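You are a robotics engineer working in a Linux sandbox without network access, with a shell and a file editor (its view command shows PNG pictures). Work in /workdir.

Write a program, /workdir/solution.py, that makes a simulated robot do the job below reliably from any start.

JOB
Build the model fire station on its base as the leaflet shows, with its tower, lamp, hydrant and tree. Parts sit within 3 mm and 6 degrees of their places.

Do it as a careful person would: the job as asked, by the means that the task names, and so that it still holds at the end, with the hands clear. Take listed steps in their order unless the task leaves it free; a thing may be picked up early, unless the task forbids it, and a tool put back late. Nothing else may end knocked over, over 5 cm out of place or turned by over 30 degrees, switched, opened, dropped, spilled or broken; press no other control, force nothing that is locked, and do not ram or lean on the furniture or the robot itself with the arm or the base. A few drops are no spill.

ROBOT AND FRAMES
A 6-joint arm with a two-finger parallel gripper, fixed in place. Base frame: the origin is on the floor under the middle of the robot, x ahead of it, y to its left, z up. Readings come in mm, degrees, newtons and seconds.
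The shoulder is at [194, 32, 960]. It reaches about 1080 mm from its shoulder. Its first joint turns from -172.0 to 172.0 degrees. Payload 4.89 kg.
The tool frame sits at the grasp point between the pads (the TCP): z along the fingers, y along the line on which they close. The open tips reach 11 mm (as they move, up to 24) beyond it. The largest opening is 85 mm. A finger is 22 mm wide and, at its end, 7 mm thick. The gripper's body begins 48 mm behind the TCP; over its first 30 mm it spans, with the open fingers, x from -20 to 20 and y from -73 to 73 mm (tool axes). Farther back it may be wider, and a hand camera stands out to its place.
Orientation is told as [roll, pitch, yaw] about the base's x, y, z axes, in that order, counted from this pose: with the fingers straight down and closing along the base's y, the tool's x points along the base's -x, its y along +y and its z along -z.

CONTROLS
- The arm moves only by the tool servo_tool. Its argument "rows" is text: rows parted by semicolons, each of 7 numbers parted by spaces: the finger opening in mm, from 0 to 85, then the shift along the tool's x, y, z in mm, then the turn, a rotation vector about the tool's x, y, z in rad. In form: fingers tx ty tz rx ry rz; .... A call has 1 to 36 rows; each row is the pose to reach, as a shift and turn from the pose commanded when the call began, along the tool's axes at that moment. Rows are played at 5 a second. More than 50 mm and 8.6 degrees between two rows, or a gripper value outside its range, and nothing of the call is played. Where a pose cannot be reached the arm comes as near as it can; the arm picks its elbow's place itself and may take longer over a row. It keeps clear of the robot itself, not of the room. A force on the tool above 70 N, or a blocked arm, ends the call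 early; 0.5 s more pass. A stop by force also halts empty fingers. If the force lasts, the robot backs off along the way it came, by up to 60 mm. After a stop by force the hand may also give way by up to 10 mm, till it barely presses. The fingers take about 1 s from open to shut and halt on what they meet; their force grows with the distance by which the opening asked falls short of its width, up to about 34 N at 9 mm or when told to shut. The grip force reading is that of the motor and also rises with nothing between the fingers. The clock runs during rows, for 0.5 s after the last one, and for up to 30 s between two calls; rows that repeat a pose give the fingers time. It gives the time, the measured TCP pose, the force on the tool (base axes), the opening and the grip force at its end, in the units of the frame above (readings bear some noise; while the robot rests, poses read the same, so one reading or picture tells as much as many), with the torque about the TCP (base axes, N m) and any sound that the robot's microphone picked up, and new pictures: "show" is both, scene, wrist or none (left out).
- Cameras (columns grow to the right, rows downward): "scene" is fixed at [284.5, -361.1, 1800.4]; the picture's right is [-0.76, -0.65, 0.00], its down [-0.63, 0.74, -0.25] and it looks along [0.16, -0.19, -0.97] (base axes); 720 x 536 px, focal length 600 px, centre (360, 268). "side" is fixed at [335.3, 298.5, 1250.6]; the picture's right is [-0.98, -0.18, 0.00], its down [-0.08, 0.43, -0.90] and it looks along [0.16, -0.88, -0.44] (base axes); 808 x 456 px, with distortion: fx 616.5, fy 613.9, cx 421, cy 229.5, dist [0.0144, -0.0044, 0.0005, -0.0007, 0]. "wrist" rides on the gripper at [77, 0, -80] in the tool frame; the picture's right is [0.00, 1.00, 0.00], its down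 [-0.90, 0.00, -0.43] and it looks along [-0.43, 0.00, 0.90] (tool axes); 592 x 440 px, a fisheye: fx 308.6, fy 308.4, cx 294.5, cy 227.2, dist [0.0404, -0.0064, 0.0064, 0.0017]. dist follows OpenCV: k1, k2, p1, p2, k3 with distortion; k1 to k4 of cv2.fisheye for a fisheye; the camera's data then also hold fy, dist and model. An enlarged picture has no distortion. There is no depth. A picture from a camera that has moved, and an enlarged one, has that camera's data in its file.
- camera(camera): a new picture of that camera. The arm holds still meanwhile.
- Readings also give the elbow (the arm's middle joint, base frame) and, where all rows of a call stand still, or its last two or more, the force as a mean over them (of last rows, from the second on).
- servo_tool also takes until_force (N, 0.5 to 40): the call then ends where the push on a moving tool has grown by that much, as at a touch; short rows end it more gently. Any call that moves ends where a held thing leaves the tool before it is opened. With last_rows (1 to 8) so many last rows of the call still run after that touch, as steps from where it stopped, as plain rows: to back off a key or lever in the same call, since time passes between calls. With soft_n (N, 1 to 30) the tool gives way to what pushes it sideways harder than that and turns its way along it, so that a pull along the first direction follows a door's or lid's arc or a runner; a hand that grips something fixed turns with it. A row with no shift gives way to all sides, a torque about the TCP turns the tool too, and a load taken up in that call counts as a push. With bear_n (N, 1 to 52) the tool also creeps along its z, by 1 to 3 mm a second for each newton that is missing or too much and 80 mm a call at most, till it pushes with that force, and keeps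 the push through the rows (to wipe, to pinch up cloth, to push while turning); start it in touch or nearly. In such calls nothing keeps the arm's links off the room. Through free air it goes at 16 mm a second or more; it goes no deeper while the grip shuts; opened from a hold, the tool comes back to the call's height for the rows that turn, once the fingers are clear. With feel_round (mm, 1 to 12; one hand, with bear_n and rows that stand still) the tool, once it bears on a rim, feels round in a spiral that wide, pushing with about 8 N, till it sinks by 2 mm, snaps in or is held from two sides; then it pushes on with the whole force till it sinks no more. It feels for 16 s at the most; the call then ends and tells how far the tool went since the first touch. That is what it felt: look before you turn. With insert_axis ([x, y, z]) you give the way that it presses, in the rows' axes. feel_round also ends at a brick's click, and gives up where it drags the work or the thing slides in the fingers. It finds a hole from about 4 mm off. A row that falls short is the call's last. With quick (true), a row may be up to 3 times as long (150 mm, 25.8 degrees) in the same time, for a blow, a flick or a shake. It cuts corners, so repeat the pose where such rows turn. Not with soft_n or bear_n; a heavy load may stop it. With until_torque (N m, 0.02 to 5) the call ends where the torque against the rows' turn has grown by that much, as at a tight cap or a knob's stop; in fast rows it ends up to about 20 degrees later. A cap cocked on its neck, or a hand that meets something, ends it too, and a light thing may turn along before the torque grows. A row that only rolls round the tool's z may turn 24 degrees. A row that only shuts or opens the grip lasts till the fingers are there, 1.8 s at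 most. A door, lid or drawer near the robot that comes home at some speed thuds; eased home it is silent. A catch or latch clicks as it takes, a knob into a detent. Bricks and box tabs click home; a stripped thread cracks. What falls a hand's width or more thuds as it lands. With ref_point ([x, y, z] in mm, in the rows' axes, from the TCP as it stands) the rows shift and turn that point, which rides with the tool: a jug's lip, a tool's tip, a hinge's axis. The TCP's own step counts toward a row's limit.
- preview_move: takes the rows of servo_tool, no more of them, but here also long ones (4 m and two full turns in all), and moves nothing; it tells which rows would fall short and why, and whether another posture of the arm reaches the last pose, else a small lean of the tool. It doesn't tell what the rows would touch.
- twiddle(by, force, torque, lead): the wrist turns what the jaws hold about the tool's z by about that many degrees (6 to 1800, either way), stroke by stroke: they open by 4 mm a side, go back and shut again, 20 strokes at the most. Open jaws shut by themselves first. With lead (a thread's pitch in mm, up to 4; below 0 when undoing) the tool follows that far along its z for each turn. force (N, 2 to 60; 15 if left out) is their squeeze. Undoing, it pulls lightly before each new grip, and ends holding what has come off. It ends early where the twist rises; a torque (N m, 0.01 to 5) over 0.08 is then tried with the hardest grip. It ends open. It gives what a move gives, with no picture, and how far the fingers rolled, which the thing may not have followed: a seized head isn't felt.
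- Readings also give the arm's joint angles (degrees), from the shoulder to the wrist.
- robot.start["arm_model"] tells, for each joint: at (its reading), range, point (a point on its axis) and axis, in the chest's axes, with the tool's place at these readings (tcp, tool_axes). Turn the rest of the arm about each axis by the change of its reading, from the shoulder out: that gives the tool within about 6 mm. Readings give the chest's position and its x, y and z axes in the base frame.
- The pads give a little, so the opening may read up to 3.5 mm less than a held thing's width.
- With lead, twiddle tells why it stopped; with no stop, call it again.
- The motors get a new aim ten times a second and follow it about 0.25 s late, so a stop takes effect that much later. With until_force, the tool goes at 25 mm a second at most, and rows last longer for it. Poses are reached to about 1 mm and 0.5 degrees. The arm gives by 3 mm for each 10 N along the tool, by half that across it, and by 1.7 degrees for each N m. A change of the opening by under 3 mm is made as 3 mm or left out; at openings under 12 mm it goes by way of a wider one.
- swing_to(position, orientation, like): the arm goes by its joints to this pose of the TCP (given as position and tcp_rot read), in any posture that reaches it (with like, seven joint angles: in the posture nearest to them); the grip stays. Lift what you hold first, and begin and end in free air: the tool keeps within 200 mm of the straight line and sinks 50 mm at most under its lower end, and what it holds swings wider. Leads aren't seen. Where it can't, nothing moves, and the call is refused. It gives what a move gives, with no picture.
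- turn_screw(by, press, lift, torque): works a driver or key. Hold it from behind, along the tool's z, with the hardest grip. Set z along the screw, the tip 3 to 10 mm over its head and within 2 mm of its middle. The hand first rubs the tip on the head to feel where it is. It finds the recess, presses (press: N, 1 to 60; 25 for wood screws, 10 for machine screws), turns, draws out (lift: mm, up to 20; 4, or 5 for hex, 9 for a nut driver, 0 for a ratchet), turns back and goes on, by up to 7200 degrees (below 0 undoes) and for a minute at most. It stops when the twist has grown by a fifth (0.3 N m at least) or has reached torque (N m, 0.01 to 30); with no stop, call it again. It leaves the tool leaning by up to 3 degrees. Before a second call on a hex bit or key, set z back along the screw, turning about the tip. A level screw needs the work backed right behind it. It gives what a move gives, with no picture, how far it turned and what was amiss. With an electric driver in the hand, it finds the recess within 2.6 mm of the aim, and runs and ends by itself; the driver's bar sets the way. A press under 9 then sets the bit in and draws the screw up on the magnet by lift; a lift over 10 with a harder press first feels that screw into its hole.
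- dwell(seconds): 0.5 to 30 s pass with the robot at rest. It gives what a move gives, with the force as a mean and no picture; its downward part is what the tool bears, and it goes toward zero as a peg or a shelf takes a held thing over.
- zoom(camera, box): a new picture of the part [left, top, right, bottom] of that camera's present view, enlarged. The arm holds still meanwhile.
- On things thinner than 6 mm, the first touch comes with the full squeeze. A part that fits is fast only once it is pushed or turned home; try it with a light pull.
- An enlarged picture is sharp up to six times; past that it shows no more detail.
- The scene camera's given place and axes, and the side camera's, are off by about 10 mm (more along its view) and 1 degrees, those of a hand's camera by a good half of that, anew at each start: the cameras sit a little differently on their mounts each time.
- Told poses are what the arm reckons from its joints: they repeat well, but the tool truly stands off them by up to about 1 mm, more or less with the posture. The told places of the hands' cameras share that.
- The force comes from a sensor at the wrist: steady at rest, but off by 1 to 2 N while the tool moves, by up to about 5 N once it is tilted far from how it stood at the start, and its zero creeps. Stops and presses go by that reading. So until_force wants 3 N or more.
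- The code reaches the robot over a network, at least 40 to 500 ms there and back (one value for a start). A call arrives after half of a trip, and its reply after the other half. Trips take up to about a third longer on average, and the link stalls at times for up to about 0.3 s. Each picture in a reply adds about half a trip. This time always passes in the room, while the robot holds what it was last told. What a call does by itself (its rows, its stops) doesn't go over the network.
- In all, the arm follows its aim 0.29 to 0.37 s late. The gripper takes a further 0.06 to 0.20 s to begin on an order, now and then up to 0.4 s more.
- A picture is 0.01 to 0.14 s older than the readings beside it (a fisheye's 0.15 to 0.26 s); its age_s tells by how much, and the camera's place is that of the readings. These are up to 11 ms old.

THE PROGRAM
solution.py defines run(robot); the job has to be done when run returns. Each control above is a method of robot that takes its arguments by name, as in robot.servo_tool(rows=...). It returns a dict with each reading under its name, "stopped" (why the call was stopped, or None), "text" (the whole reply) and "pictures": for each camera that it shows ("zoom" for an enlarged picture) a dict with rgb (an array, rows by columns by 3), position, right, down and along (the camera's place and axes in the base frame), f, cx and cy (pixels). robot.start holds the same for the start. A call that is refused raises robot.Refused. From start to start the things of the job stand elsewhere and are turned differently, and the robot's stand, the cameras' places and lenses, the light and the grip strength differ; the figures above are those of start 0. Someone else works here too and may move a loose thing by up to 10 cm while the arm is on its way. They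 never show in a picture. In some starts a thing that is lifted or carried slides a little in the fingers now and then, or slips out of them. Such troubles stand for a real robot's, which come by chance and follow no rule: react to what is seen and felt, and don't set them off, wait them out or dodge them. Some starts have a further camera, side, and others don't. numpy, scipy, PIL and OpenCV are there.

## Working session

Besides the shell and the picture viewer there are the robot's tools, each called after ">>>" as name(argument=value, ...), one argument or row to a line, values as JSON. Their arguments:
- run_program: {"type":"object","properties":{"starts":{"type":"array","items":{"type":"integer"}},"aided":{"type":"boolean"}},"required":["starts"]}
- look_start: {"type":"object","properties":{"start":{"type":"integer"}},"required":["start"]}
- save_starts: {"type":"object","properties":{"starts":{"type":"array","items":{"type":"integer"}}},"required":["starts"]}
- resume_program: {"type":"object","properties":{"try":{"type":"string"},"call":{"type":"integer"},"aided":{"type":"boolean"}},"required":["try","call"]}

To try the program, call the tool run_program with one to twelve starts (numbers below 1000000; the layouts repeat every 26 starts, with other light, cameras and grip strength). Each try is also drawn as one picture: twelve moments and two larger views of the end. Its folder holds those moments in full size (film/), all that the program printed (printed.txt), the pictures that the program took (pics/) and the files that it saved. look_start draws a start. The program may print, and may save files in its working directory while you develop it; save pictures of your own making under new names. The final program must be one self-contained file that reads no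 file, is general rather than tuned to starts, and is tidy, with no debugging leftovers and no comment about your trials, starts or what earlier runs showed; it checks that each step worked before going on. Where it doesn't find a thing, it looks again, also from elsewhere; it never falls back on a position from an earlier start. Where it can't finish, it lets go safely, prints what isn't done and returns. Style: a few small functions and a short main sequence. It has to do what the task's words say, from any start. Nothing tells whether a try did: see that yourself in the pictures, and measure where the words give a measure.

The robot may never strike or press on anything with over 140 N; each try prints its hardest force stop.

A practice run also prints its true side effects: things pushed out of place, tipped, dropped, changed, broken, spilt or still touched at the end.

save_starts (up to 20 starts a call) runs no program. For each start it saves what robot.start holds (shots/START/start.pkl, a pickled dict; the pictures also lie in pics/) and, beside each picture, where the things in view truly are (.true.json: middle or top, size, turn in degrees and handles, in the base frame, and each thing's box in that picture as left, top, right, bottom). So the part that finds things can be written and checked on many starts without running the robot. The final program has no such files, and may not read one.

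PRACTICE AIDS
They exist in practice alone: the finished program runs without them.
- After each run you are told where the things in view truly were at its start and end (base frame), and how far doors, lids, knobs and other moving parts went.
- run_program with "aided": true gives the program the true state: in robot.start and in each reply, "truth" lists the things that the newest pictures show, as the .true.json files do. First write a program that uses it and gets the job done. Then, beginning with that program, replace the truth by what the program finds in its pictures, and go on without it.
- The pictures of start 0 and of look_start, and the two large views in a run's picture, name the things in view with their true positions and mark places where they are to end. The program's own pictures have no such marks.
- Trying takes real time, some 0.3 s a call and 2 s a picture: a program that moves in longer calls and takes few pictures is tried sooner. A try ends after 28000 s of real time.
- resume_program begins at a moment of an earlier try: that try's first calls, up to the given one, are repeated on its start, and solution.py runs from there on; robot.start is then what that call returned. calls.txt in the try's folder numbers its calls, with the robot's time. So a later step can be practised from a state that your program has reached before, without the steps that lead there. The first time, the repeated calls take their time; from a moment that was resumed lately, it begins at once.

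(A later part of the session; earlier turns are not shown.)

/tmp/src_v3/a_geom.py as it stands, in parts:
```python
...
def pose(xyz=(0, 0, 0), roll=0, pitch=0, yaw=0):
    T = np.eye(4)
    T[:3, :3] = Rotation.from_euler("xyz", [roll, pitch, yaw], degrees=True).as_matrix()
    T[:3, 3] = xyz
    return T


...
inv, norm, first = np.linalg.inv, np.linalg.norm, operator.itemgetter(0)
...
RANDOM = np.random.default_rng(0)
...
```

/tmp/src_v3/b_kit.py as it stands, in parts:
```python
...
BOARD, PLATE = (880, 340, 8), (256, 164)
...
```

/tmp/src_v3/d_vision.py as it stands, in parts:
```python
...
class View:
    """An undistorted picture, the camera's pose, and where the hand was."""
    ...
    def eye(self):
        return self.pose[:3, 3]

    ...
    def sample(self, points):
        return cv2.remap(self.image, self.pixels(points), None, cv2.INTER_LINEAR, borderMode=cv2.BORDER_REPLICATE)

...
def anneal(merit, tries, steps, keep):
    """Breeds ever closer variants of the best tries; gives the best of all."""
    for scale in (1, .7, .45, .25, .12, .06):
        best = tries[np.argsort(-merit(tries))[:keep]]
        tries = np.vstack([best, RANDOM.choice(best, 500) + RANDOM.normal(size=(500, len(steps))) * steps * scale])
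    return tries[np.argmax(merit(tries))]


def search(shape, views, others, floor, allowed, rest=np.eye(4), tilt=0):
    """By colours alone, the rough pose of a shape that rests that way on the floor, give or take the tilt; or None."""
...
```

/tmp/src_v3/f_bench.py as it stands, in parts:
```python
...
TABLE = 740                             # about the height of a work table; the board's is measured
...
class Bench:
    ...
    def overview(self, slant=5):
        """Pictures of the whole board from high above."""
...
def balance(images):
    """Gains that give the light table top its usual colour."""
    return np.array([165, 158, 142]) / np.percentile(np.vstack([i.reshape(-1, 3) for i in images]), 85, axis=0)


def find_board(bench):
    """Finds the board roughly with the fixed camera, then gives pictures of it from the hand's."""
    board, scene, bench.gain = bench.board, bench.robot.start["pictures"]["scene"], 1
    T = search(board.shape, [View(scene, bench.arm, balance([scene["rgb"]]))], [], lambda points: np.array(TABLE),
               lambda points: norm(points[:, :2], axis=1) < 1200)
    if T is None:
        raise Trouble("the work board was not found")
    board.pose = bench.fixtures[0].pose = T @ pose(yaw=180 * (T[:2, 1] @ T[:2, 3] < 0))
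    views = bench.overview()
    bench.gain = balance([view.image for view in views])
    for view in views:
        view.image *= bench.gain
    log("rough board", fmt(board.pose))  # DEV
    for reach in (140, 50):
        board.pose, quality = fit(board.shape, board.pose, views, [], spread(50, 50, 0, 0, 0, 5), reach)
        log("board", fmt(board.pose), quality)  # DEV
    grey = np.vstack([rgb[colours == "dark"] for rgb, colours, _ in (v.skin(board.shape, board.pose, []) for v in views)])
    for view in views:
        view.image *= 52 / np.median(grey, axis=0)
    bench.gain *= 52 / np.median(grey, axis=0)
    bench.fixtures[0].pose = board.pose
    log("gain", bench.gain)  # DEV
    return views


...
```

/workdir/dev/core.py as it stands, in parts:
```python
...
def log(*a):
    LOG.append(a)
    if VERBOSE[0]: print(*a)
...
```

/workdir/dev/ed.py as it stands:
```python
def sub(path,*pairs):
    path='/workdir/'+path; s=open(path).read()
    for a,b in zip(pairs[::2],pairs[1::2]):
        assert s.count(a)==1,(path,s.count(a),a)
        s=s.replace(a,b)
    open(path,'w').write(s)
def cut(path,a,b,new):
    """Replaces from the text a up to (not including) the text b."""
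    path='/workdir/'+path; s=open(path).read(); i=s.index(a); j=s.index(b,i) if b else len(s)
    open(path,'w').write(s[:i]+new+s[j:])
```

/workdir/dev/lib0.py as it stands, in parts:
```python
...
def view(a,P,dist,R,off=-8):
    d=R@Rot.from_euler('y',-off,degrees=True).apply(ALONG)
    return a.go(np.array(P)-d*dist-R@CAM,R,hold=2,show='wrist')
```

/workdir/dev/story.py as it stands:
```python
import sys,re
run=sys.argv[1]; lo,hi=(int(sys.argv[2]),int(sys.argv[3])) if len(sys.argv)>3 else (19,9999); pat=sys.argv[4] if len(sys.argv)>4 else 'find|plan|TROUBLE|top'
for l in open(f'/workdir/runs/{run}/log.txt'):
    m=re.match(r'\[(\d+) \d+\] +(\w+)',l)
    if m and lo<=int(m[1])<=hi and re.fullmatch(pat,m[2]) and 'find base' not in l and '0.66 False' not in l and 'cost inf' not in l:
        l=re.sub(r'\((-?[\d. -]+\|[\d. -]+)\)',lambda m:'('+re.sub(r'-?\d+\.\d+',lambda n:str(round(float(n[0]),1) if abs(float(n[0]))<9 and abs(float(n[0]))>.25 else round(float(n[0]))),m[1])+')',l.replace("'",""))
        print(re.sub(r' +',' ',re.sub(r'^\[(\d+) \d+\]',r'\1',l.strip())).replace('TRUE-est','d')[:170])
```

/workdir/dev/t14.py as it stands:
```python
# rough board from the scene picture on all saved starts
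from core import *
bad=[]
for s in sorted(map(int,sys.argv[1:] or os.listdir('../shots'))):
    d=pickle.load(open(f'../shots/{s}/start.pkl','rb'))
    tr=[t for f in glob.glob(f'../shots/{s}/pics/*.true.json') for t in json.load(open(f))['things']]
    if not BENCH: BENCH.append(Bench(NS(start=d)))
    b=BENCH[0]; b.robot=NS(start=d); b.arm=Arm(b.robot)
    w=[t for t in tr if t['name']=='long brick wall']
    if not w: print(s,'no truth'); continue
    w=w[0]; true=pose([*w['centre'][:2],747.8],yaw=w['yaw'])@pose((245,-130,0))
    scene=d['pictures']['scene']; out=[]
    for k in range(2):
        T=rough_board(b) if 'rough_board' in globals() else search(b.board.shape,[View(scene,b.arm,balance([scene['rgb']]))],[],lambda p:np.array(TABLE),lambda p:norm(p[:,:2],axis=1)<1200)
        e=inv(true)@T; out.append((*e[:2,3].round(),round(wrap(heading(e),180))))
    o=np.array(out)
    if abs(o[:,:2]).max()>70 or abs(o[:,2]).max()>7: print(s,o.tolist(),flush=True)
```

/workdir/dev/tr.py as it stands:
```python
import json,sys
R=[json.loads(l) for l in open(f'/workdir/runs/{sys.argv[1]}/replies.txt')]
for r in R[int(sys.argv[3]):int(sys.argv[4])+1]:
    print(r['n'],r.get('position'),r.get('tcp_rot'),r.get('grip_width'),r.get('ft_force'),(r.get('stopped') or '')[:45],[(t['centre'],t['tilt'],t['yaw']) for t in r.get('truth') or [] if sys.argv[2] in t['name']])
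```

View /tmp/m.png

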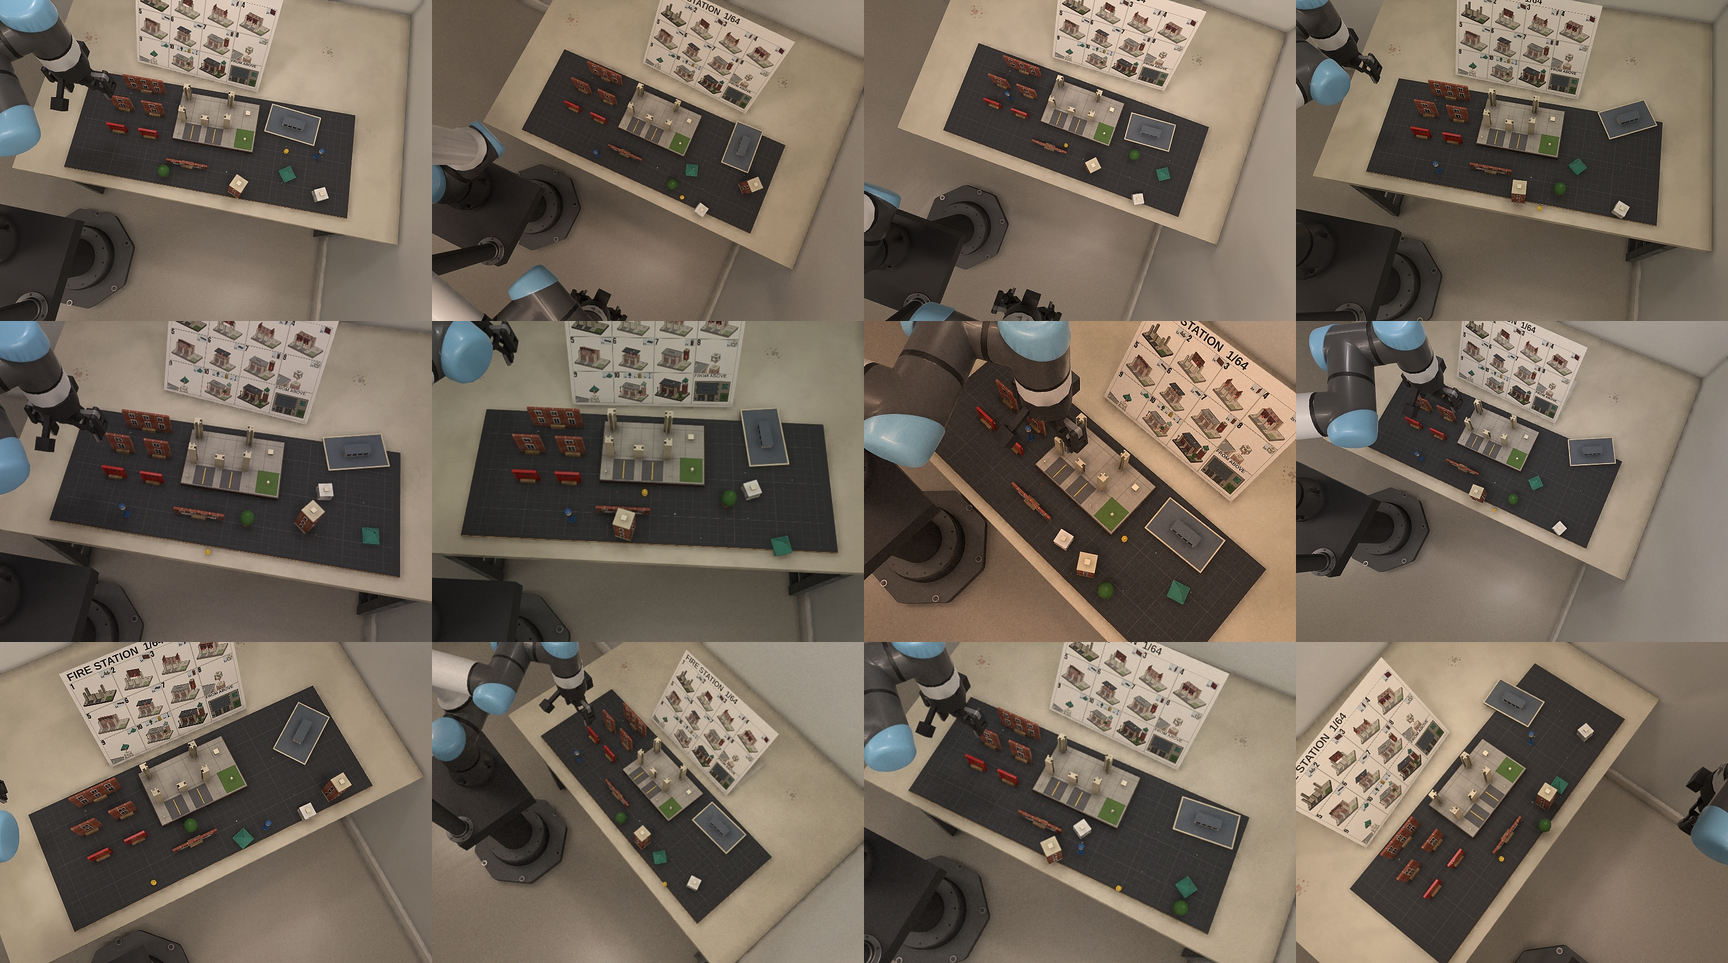

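```bash
cd /workdir/dev; python3 - <<'EOF'
from ed import *
cut('src/f_bench.py','def find_board(bench):','    views = bench.overview()\n    bench.gain = balance','''def rough_board(view):
    """The pose at which the picture is darker inside the board's rim than outside, all round; its y points away."""
    rim = np.array([(x / 6, y / 2, 0) for x in range(-6, 7) for y in range(-2, 3) if abs(x) == 6 or abs(y) == 2])

    def merit(tries):
        turns = Rotation.from_euler("z", -tries[:, 3:], degrees=True).as_matrix()
        inner, outer = (view.sample(rim * np.add(BOARD, extra) / 2 @ turns + tries[:, None, :3]).sum(2) + 1
                        for extra in (-30, 30))
        return np.log(outer / inner).clip(-.3, .9).sum(1)

    rays = np.c_[RANDOM.uniform(-.7, .7, (30000, 2)) * view.centre / view.f, np.ones(30000)] @ view.pose[:3, :3].T
    spots = view.eye + rays * (TABLE - view.eye[2]) / rays[:, 2:]
    bests = np.array([anneal(merit, np.c_[spots, RANDOM.uniform(0, 180, 30000)], (50, 50, 0, 4), 25) for _ in range(3)])
    *xyz, yaw = bests[merit(bests).argmax()]
    return max((pose(xyz, yaw=yaw + turn) for turn in (0, 180)), key=lambda T: T[:2, 1] @ T[:2, 3])


def find_board(bench):
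    """Finds the board roughly with the fixed camera, then gives pictures of it from the hand's."""
    board, scene, bench.gain = bench.board, bench.robot.camera(camera="scene")["pictures"]["scene"], 1
    board.pose = bench.fixtures[0].pose = rough_board(View(scene, bench.arm, 1))
''')
sub('dev/t14.py',"rough_board(b) if 'rough_board' in globals() else search(b.board.shape,[View(scene,b.arm,balance([scene['rgb']]))],[],lambda p:np.array(TABLE),lambda p:norm(p[:,:2],axis=1)<1200)","rough_board(View(scene,b.arm,1))",">70 or abs(o[:,2]).max()>7",">45 or abs(o[:,2]).max()>3")
EOF
time python3 t14.py
```

```text
200 [[46.0, -2.0, -2.0], [44.0, -2.0, -2.0]]
real	0m40.715s
user	0m40.681s
sys	0m4.316s
```

>>> save_starts(
  starts=[219,220,221,222,223,224,225,226,227,228,229,230,231,232,233,234,235,236,237,238],
)

```text
shots/219: start.pkl, pics/000_scene.true.json, pics/000_wrist.true.json, pics/000_side.true.json
shots/220: start.pkl, pics/000_scene.true.json, pics/000_wrist.true.json, pics/000_side.true.json
shots/221: start.pkl, pics/000_scene.true.json, pics/000_wrist.true.json, pics/000_side.true.json
shots/222: start.pkl, pics/000_scene.true.json, pics/000_wrist.true.json, pics/000_side.true.json
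shots/223: start.pkl, pics/000_scene.true.json, pics/000_wrist.true.json, pics/000_side.true.json
shots/224: start.pkl, pics/000_scene.true.json, pics/000_wrist.true.json, pics/000_side.true.json
shots/225: start.pkl, pics/000_scene.true.json, pics/000_wrist.true.json, pics/000_side.true.json
shots/226: start.pkl, pics/000_scene.true.json, pics/000_wrist.true.json, pics/000_side.true.json
shots/227: start.pkl, pics/000_scene.true.json, pics/000_wrist.true.json, pics/000_side.true.json
shots/228: start.pkl, pics/000_scene.true.json, pics/000_wrist.true.json, pics/000_side.true.json
shots/229: start.pkl, pics/000_scene.true.json, pics/000_wrist.true.json, pics/000_side.true.json
shots/230: start.pkl, pics/000_scene.true.json, pics/000_wrist.true.json, pics/000_side.true.json
shots/231: start.pkl, pics/000_scene.true.json, pics/000_wrist.true.json, pics/000_side.true.json
shots/232: start.pkl, pics/000_scene.true.json, pics/000_wrist.true.json, pics/000_side.true.json
shots/233: start.pkl, pics/000_scene.true.json, pics/000_wrist.true.json, pics/000_side.true.json
shots/234: start.pkl, pics/000_scene.true.json, pics/000_wrist.true.json, pics/000_side.true.json
shots/235: start.pkl, pics/000_scene.true.json, pics/000_wrist.true.json, pics/000_side.true.json
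shots/236: start.pkl, pics/000_scene.true.json, pics/000_wrist.true.json, pics/000_side.true.json
shots/237: start.pkl, pics/000_scene.true.json, pics/000_wrist.true.json, pics/000_side.true.json
shots/238: start.pkl, pics/000_scene.true.json, pics/000_wrist.true.json, pics/000_side.true.json
```

```bash
cd /workdir/dev; python3 t14.py $(seq 219 238); echo done; python3 story.py 024_start8 80 100 'lower|settled|hold|plan|gripped|measure'; grep -E '^ *9[3-7] ' ../runs/024_start8/calls.txt | cut -c1-220
```

```text
done
80 plan long wall cost 11.6 ((0 13 42 | -90 0 135), 85, (563 -697 812 | 0 -90 0))
83 measure long wall (0 0.5 0 | 0 0 0) 0.95 d [-1.1 0.8 0. ] tilt 86
87 gripped 83.6 [ 0.1 -1.2 0.9] 18.0
88 measure long wall (0 0.3 0 | 0 0 0) 0.96 d [-0.7 -0.6 -0.1] tilt 86
92 hold 83.6 (0 0 0 | 0 0 0) 0.98 (0 0 0 | 0 0 0) 0.94 (0 0 0 | 0 0 0) 0.90 d [-0.7 -0.3 -0.5] tilt 90
94 settled (7.9 0 0 | 0 0 0) [-0.1 -1.3 0.1]
95 lower -6 (-0.3 -0.5 0 | 0 0 0) [ 0.3 -2. 1.5] 83.6 [stopped in row 15: the force on the tool]
93 340.9 s servo_tool
94 342.5 s servo_tool
95 346.2 s servo_tool
96 347.6 s servo_tool
97 349.9 s servo_tool
```

```bash
cd /workdir/dev; cat > jumps.py <<'EOF'
# things that changed place while the hand was far from them
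import json,glob,sys,numpy as np
for run in sys.argv[1:]:
    try: R=[json.loads(l) for l in open(run+'/replies.txt')]
    except Exception: continue
    last={}; near={}
    for r in R:
        for n in last:
            if 'position' in r: near[n]=min(near.get(n,1e9),np.linalg.norm(np.array(r['position'])-last[n][1]))
        for t in r.get('truth') or []:
            n=t['name']
            if n in('short brick wall','red bay door'): continue
            c=np.array(t['centre'])
            if n in last and np.linalg.norm(c-last[n][1])>8 and near[n]>70 and abs(c[2]-last[n][1][2])<2:
                print(run[-14:],n,'calls',last[n][0],r['n'],'by',(c-last[n][1]).round(),'nearest hand %.0f'%near[n],'grip',r.get('grip_width'))
            last[n]=(r['n'],c); near[n]=1e9
EOF
python3 jumps.py ../runs/0* | head -30
```

```text
ns/020_start22 diorama base calls 8 9 by [-29. -11.   0.] nearest hand 173 grip 85.1
ns/023_start53 diorama base calls 8 9 by [ 36. -42.   0.] nearest hand 171 grip 85.2
uns/024_start7 long brick wall calls 31 32 by [   5. -149.    0.] nearest hand 257 grip 22.0
```

```bash
cd /workdir; cp solution.py /tmp/solution_fallback.py; python3 dev/tr.py 024_start8 "long brick wall" 90 98 2>&1 | tail -8; cat > solution.py <<'EOF'
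def run(robot):
    def say(tag, r):
        t=[t for t in r.get("truth",[]) if t["name"]=="long brick wall"]
        print(tag, r["position"], r["tcp_rot"], r["ft_force"], r["grip_width"], r["grasp_force"], t and (t[0]["centre"], t[0]["tilt"], t[0]["foot_top_z"]), r["stopped"])
    say("start", robot.start)
    robot.zoom(camera="wrist", box=[130,100,460,430])
    r=robot.servo_tool(rows="84.7 0 0 0 0 0 0", show="wrist"); say("open", r)
    r=robot.servo_tool(rows="84.7 0 0 0 0 0 0;84.7 0 0 0 0 0 0", show="wrist"); say("later", r)
EOF
```

```text
91 [521.2, -684.1, 839.5] [0.3, -44.7, -90.0] 83.6 [1.0, -0.8, 0.4]  [([520.0, -697.0, 839.0], 90, -26.0)]
92 None None None None  [([520.0, -697.0, 839.0], 90, -24.0)]
93 [521.3, -684.2, 819.3] [0.3, -44.7, -90.0] 83.6 [0.3, -1.4, 0.0]  [([521.0, -697.0, 819.0], 90, -30.0)]
94 [521.3, -684.3, 819.6] [0.2, -44.8, -90.0] 83.6 [-0.1, -1.3, 0.1]  [([521.0, -697.0, 819.0], 90, -87.0)]
95 [521.1, -684.8, 811.5] [0.1, -44.9, -90.0] 83.6 [0.3, -2.0, 1.5] stopped in row 15: the force on the tool chan [([521.0, -697.0, 811.0], 90, -90.0)]
96 [521.1, -684.9, 811.5] [0.1, -44.8, -90.0] 85.2 [0.4, -1.7, 0.8]  [([520.0, -768.0, 751.0], 90, 90.0)]
97 [521.4, -684.1, 855.9] [0.1, -44.8, -90.0] 85.2 [-0.3, -1.6, 0.2]  [([520.0, -768.0, 751.0], 90, 90.0)]
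98 [521.5, -684.0, 925.7] [0.1, -44.8, -90.0] 85.2 [0.4, -1.5, -0.8]  [([520.0, -768.0, 751.0], 90, 90.0)]
```

>>> resume_program(
  try="024_start8",
  call=95,
  aided=true,
)

```text
start 8: the program ran to its end; ended at 350 s after 3 calls; force stops 0; side effects: none; picture: runs/028_start8/film.png
truly, at the start (base frame, mm): diorama base middle [697.0, -397.0, 803.0], turned -90.0 degrees; long brick wall middle [769.0, -152.0, 790.0], turned -90.0 degrees; short brick wall middle [694.0, -197.0, 790.0], turned -90.0 degrees; short brick wall middle [694.0, -97.0, 790.0], turned -90.0 degrees; red bay door middle [617.0, -197.0, 774.0], turned -90.0 degrees; red bay door middle [617.0, -97.0, 774.0], turned -90.0 degrees; name wall middle [544.0, -332.0, 764.0], turned -90.0 degrees; station roof middle [750.0, -736.0, 761.0], turned -175.0 degrees; hose tower middle [470.0, -537.0, 803.0], turned 6.0 degrees; belfry middle [619.0, -771.0, 767.0], turned -137.0 degrees; green spire middle [631.0, -609.0, 765.0], turned 82.0 degrees; street lamp middle [507.0, -221.0, 782.0], turned 60.0 degrees; hydrant middle [579.0, -437.0, 757.0], turned -127.0 degrees; model tree middle [538.0, -491.0, 783.0], turned -55.0 degrees
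truly, at the end (base frame, mm): diorama base middle [697.0, -397.0, 803.0], turned -90.0 degrees; long brick wall middle [521.0, -697.0, 811.0], turned -90.0 degrees; short brick wall middle [587.0, -36.0, 751.0], turned 42.0 degrees; short brick wall middle [694.0, -97.0, 790.0], turned -90.0 degrees; red bay door middle [617.0, -197.0, 774.0], turned -90.0 degrees; red bay door middle [620.0, -97.0, 774.0], turned -90.0 degrees; name wall middle [544.0, -332.0, 764.0], turned -90.0 degrees; station roof middle [750.0, -736.0, 761.0], turned -175.0 degrees; hose tower middle [470.0, -537.0, 803.0], turned 6.0 degrees; belfry middle [619.0, -771.0, 767.0], turned -137.0 degrees; green spire middle [631.0, -609.0, 765.0], turned 82.0 degrees; street lamp middle [507.0, -221.0, 782.0], turned 60.0 degrees; hydrant middle [579.0, -437.0, 757.0], turned -127.0 degrees; model tree middle [538.0, -491.0, 783.0], turned -55.0 degrees; black work board middle [639.0, -397.0, 749.0], turned -90.0 degrees
start [521.1, -684.7, 811.5] [0.1, -44.9, -90.0] [0.3, -2.0, 1.5] 83.6 17.4 ([521.0, -697.0, 811.0], 90, [748.0, 874.0]) stopped in row 15: the force on the tool changed by as much as was asked; the commanded pose now lies on the row's line, as far along as the tool got
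open [521.1, -684.7, 811.5] [0.1, -44.8, -90.0] [0.3, -1.4, 1.0] 85.2 0.0 ([521.0, -698.0, 811.0], 90, [748.0, 874.0]) None
later [521.1, -684.7, 811.5] [0.1, -44.8, -90.0] [0.3, -1.6, 0.9] 85.2 0.1 ([521.0, -698.0, 811.0], 90, [748.0, 874.0]) None
```

```bash
cd /workdir; sed -i 's/84\.7/85/g' solution.py; cat solution.py | tail -3
```

```text
    robot.zoom(camera="wrist", box=[130,100,460,430])
    r=robot.servo_tool(rows="85 0 0 0 0 0 0", show="wrist"); say("open", r)
    r=robot.servo_tool(rows="85 0 0 0 0 0 0;85 0 0 0 0 0 0", show="wrist"); say("later", r)
```

>>> resume_program(
  try="024_start8",
  call=95,
  aided=true,
)

```text
start 8: the program ran to its end; ended at 350 s after 3 calls; force stops 0; side effects: none; picture: runs/029_start8/film.png
truly, at the start (base frame, mm): diorama base middle [697.0, -397.0, 803.0], turned -90.0 degrees; long brick wall middle [769.0, -152.0, 790.0], turned -90.0 degrees; short brick wall middle [694.0, -197.0, 790.0], turned -90.0 degrees; short brick wall middle [694.0, -97.0, 790.0], turned -90.0 degrees; red bay door middle [617.0, -197.0, 774.0], turned -90.0 degrees; red bay door middle [617.0, -97.0, 774.0], turned -90.0 degrees; name wall middle [544.0, -332.0, 764.0], turned -90.0 degrees; station roof middle [750.0, -736.0, 761.0], turned -175.0 degrees; hose tower middle [470.0, -537.0, 803.0], turned 6.0 degrees; belfry middle [619.0, -771.0, 767.0], turned -137.0 degrees; green spire middle [631.0, -609.0, 765.0], turned 82.0 degrees; street lamp middle [507.0, -221.0, 782.0], turned 60.0 degrees; hydrant middle [579.0, -437.0, 757.0], turned -127.0 degrees; model tree middle [538.0, -491.0, 783.0], turned -55.0 degrees
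truly, at the end (base frame, mm): diorama base middle [697.0, -397.0, 803.0], turned -90.0 degrees; long brick wall middle [521.0, -697.0, 811.0], turned -90.0 degrees; short brick wall middle [587.0, -36.0, 751.0], turned 42.0 degrees; short brick wall middle [694.0, -97.0, 790.0], turned -90.0 degrees; red bay door middle [617.0, -197.0, 774.0], turned -90.0 degrees; red bay door middle [620.0, -97.0, 774.0], turned -90.0 degrees; name wall middle [544.0, -332.0, 764.0], turned -90.0 degrees; station roof middle [750.0, -736.0, 761.0], turned -175.0 degrees; hose tower middle [470.0, -537.0, 803.0], turned 6.0 degrees; belfry middle [619.0, -771.0, 767.0], turned -137.0 degrees; green spire middle [631.0, -609.0, 765.0], turned 82.0 degrees; street lamp middle [507.0, -221.0, 782.0], turned 60.0 degrees; hydrant middle [579.0, -437.0, 757.0], turned -127.0 degrees; black work board middle [639.0, -397.0, 749.0], turned -90.0 degrees
start [521.1, -684.7, 811.5] [0.1, -44.9, -90.0] [0.3, -2.0, 1.5] 83.6 17.4 ([521.0, -697.0, 811.0], 90, [748.0, 874.0]) stopped in row 15: the force on the tool changed by as much as was asked; the commanded pose now lies on the row's line, as far along as the tool got
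open [521.1, -684.7, 811.5] [0.1, -44.8, -90.0] [0.3, -1.4, 1.0] 85.2 0.0 ([521.0, -698.0, 811.0], 90, [748.0, 874.0]) None
later [521.1, -684.7, 811.5] [0.1, -44.8, -90.0] [0.3, -1.6, 0.9] 85.2 0.1 ([521.0, -698.0, 811.0], 90, [748.0, 874.0]) None
```

```bash
cd /workdir; sed -i 's/robot.zoom(.*/pass/' solution.py; cat solution.py | tail -3
```

```text
    pass
    r=robot.servo_tool(rows="85 0 0 0 0 0 0", show="wrist"); say("open", r)
    r=robot.servo_tool(rows="85 0 0 0 0 0 0;85 0 0 0 0 0 0", show="wrist"); say("later", r)
```

>>> resume_program(
  try="024_start8",
  call=95,
  aided=true,
)

```text
start 8: the program ran to its end; ended at 349 s after 2 calls; force stops 0; side effects: none; picture: runs/030_start8/film.png
truly, at the start (base frame, mm): diorama base middle [697.0, -397.0, 803.0], turned -90.0 degrees; long brick wall middle [769.0, -152.0, 790.0], turned -90.0 degrees; short brick wall middle [694.0, -197.0, 790.0], turned -90.0 degrees; short brick wall middle [694.0, -97.0, 790.0], turned -90.0 degrees; red bay door middle [617.0, -197.0, 774.0], turned -90.0 degrees; red bay door middle [617.0, -97.0, 774.0], turned -90.0 degrees; name wall middle [544.0, -332.0, 764.0], turned -90.0 degrees; station roof middle [750.0, -736.0, 761.0], turned -175.0 degrees; hose tower middle [470.0, -537.0, 803.0], turned 6.0 degrees; belfry middle [619.0, -771.0, 767.0], turned -137.0 degrees; green spire middle [631.0, -609.0, 765.0], turned 82.0 degrees; street lamp middle [507.0, -221.0, 782.0], turned 60.0 degrees; hydrant middle [579.0, -437.0, 757.0], turned -127.0 degrees; model tree middle [538.0, -491.0, 783.0], turned -55.0 degrees
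truly, at the end (base frame, mm): diorama base middle [697.0, -397.0, 803.0], turned -90.0 degrees; long brick wall middle [520.0, -768.0, 751.0], turned 90.0 degrees; short brick wall middle [587.0, -36.0, 751.0], turned 42.0 degrees; short brick wall middle [694.0, -97.0, 790.0], turned -90.0 degrees; red bay door middle [617.0, -197.0, 774.0], turned -90.0 degrees; red bay door middle [620.0, -97.0, 774.0], turned -90.0 degrees; name wall middle [544.0, -332.0, 764.0], turned -90.0 degrees; station roof middle [750.0, -736.0, 761.0], turned -175.0 degrees; hose tower middle [470.0, -537.0, 803.0], turned 6.0 degrees; belfry middle [619.0, -771.0, 767.0], turned -137.0 degrees; green spire middle [631.0, -609.0, 765.0], turned 82.0 degrees; street lamp middle [507.0, -221.0, 782.0], turned 60.0 degrees; hydrant middle [579.0, -437.0, 757.0], turned -127.0 degrees; black work board middle [639.0, -397.0, 749.0], turned -90.0 degrees
start [521.1, -684.7, 811.5] [0.1, -44.9, -90.0] [0.3, -2.0, 1.5] 83.6 17.4 ([521.0, -697.0, 811.0], 90, [748.0, 874.0]) stopped in row 15: the force on the tool changed by as much as was asked; the commanded pose now lies on the row's line, as far along as the tool got
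open [521.1, -684.7, 811.5] [0.1, -44.9, -90.0] [0.2, -1.6, 0.9] 85.2 0.1 ([520.0, -768.0, 751.0], 90, [748.0, 754.0]) None
later [521.1, -684.7, 811.5] [0.1, -44.8, -90.0] [0.3, -1.7, 0.8] 85.2 0.1 ([520.0, -768.0, 751.0], 90, [748.0, 754.0]) None
```

```bash
cd /workdir; cp /tmp/solution_fallback.py solution.py; cd dev; cat > drops.py <<'EOF'
import json,glob,sys,numpy as np
for run in sys.argv[1:]:
    try: R=[json.loads(l) for l in open(run+'/replies.txt')]
    except Exception: continue
    R=[r for r in R if 'position' in r]; g=None
    for k,r in enumerate(R):
        if r['grasp_force']>8 and r['grip_width']>2 and g is None: g=r
        if r.get('stopped') and 'left the' in r['stopped'] and g:
            t=min(g.get('truth') or [{'name':'?','centre':[0,0,0]}],key=lambda t:np.linalg.norm(np.subtract(t['centre'],g['position'])[:2]))
            e=[(u['centre'],u['tilt']) for q in R[k:k+1] for u in q.get('truth') or [] if u['name']==t['name']]
            print(run[-13:],r['n'],t['name'],'after %.1fs'%(r['clock']-g['clock']),'moved',np.subtract(r['position'],g['position']).round(),r['stopped'][:18],'part-hand',[(np.subtract(c,r['position']).round().tolist(),a) for c,a in e])
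        if not(r['grasp_force']>6 and r['grip_width']>2): g=None
EOF
python3 drops.py ../runs/0* | head -30
```

```text
s/020_start53 60 short brick wall after 5.2s moved [  6. -16. 135.] stopped in row 7:  part-hand [([-5.0, 15.0, -181.0], 0), ([-6.0, 115.0, -181.0], 0)]
s/020_start53 113 short brick wall after 5.8s moved [  27. -105.  136.] stopped in row 8:  part-hand [([-1.0, -90.0, -161.0], 0), ([-12.0, 8.0, -192.0], 90)]
s/022_start19 186 ? after 37.3s moved [  65. -302.  118.] stopped in row 1:  part-hand []
s/023_start19 85 short brick wall after 3.7s moved [  4. -13. 136.] stopped in row 5:  part-hand [([24.0, -181.0, -149.0], 0), ([-16.0, 14.0, -166.0], 20)]
s/023_start53 349 belfry after 6.0s moved [172.  97. 155.] stopped in row 10: part-hand [([-84.0, -91.0, -164.0], 90)]
ns/024_start6 139 short brick wall after 9.7s moved [  10. -138.   62.] stopped in row 5:  part-hand [([19.0, 18.0, -69.0], 90), ([192.0, 51.0, -59.0], 0)]
ns/024_start6 168 short brick wall after 4.5s moved [ 10. -12. 142.] stopped in row 6:  part-hand [([-287.0, -83.0, -771.0], 58), ([195.0, 76.0, -136.0], 0)]
ns/024_start6 195 short brick wall after 5.3s moved [ 21. -90. 136.] stopped in row 10: part-hand [([-484.0, -17.0, -969.0], 90), ([47.0, -18.0, -214.0], 97)]
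ns/024_start6 225 short brick wall after 3.8s moved [  0.   1. 139.] stopped in row 4:  part-hand [([-536.0, -0.0, -907.0], 90), ([-6.0, 3.0, -152.0], 96)]
```

```bash
cd /workdir; cat > solution.py <<'EOF'
def run(robot):
    def say(tag, r):
        t=[t for t in r.get("truth",[]) if t["name"]=="long brick wall"]
        print(tag, r["position"], r["ft_force"], t and (t[0]["centre"], t[0]["yaw"]), (r["stopped"] or "")[:30])
    rows=lambda d,n: ";".join("0 %f %f %f 0 0 0"%(d[0]*k,d[1]*k,d[2]*k) for k in range(1,n+1))
    robot.swing_to(position=[520,-768,800], orientation=[0,0,0])
    robot.servo_tool(rows="0 0 0 0 0 0 0")
    say("touch", robot.servo_tool(rows=rows((0,0,1),30), until_force=4, show="wrist"))
    say("y 4N", robot.servo_tool(rows=rows((0,3,0),10), bear_n=4, show="wrist"))
    say("x 4N", robot.servo_tool(rows=rows((-3,0,0),10), bear_n=4, show="wrist"))
    say("x 7N", robot.servo_tool(rows=rows((3,0,0),10), bear_n=7, show="wrist"))
EOF
```

```text
(no output)
```

>>> resume_program(
  try="024_start8",
  call=98,
  aided=true,
)

```text
start 8: the program ran to its end; ended at 371 s after 6 calls; force stops 0; side effects: station back is still touched; picture: runs/031_start8/film.png
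truly, at the start (base frame, mm): diorama base middle [697.0, -397.0, 803.0], turned -90.0 degrees; long brick wall middle [769.0, -152.0, 790.0], turned -90.0 degrees; short brick wall middle [694.0, -197.0, 790.0], turned -90.0 degrees; short brick wall middle [694.0, -97.0, 790.0], turned -90.0 degrees; red bay door middle [617.0, -197.0, 774.0], turned -90.0 degrees; red bay door middle [617.0, -97.0, 774.0], turned -90.0 degrees; name wall middle [544.0, -332.0, 764.0], turned -90.0 degrees; station roof middle [750.0, -736.0, 761.0], turned -175.0 degrees; hose tower middle [470.0, -537.0, 803.0], turned 6.0 degrees; belfry middle [619.0, -771.0, 767.0], turned -137.0 degrees; green spire middle [631.0, -609.0, 765.0], turned 82.0 degrees; street lamp middle [507.0, -221.0, 782.0], turned 60.0 degrees; hydrant middle [579.0, -437.0, 757.0], turned -127.0 degrees; model tree middle [538.0, -491.0, 783.0], turned -55.0 degrees
truly, at the end (base frame, mm): diorama base middle [697.0, -397.0, 803.0], turned -90.0 degrees; long brick wall middle [520.0, -768.0, 751.0], turned 90.0 degrees; short brick wall middle [587.0, -36.0, 751.0], turned 42.0 degrees; short brick wall middle [694.0, -97.0, 790.0], turned -90.0 degrees; red bay door middle [617.0, -197.0, 774.0], turned -90.0 degrees; red bay door middle [620.0, -97.0, 774.0], turned -90.0 degrees; name wall middle [544.0, -332.0, 764.0], turned -90.0 degrees; station roof middle [750.0, -736.0, 761.0], turned -175.0 degrees; hose tower middle [470.0, -537.0, 803.0], turned 6.0 degrees; belfry middle [619.0, -771.0, 767.0], turned -137.0 degrees; green spire middle [631.0, -609.0, 765.0], turned 82.0 degrees; street lamp middle [507.0, -221.0, 782.0], turned 60.0 degrees; hydrant middle [579.0, -437.0, 757.0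], turned -127.0 degrees; model tree middle [538.0, -491.0, 783.0], turned -55.0 degrees; black work board middle [639.0, -397.0, 749.0], turned -90.0 degrees
touch [519.6, -768.4, 779.0] [-0.1, -1.2, 0.6] ([520.0, -768.0, 751.0], 90.0) stopped in row 25: the force o
y 4N [519.5, -739.0, 778.9] [-0.3, -3.7, 5.0] ([520.0, -768.0, 751.0], 90.0) 
x 4N [549.6, -737.5, 778.8] [-2.5, 0.6, 4.2] ([520.0, -768.0, 751.0], 90.0) 
x 7N [521.9, -737.4, 778.9] [5.5, 0.3, 6.9] ([520.0, -768.0, 751.0], 90.0)
```

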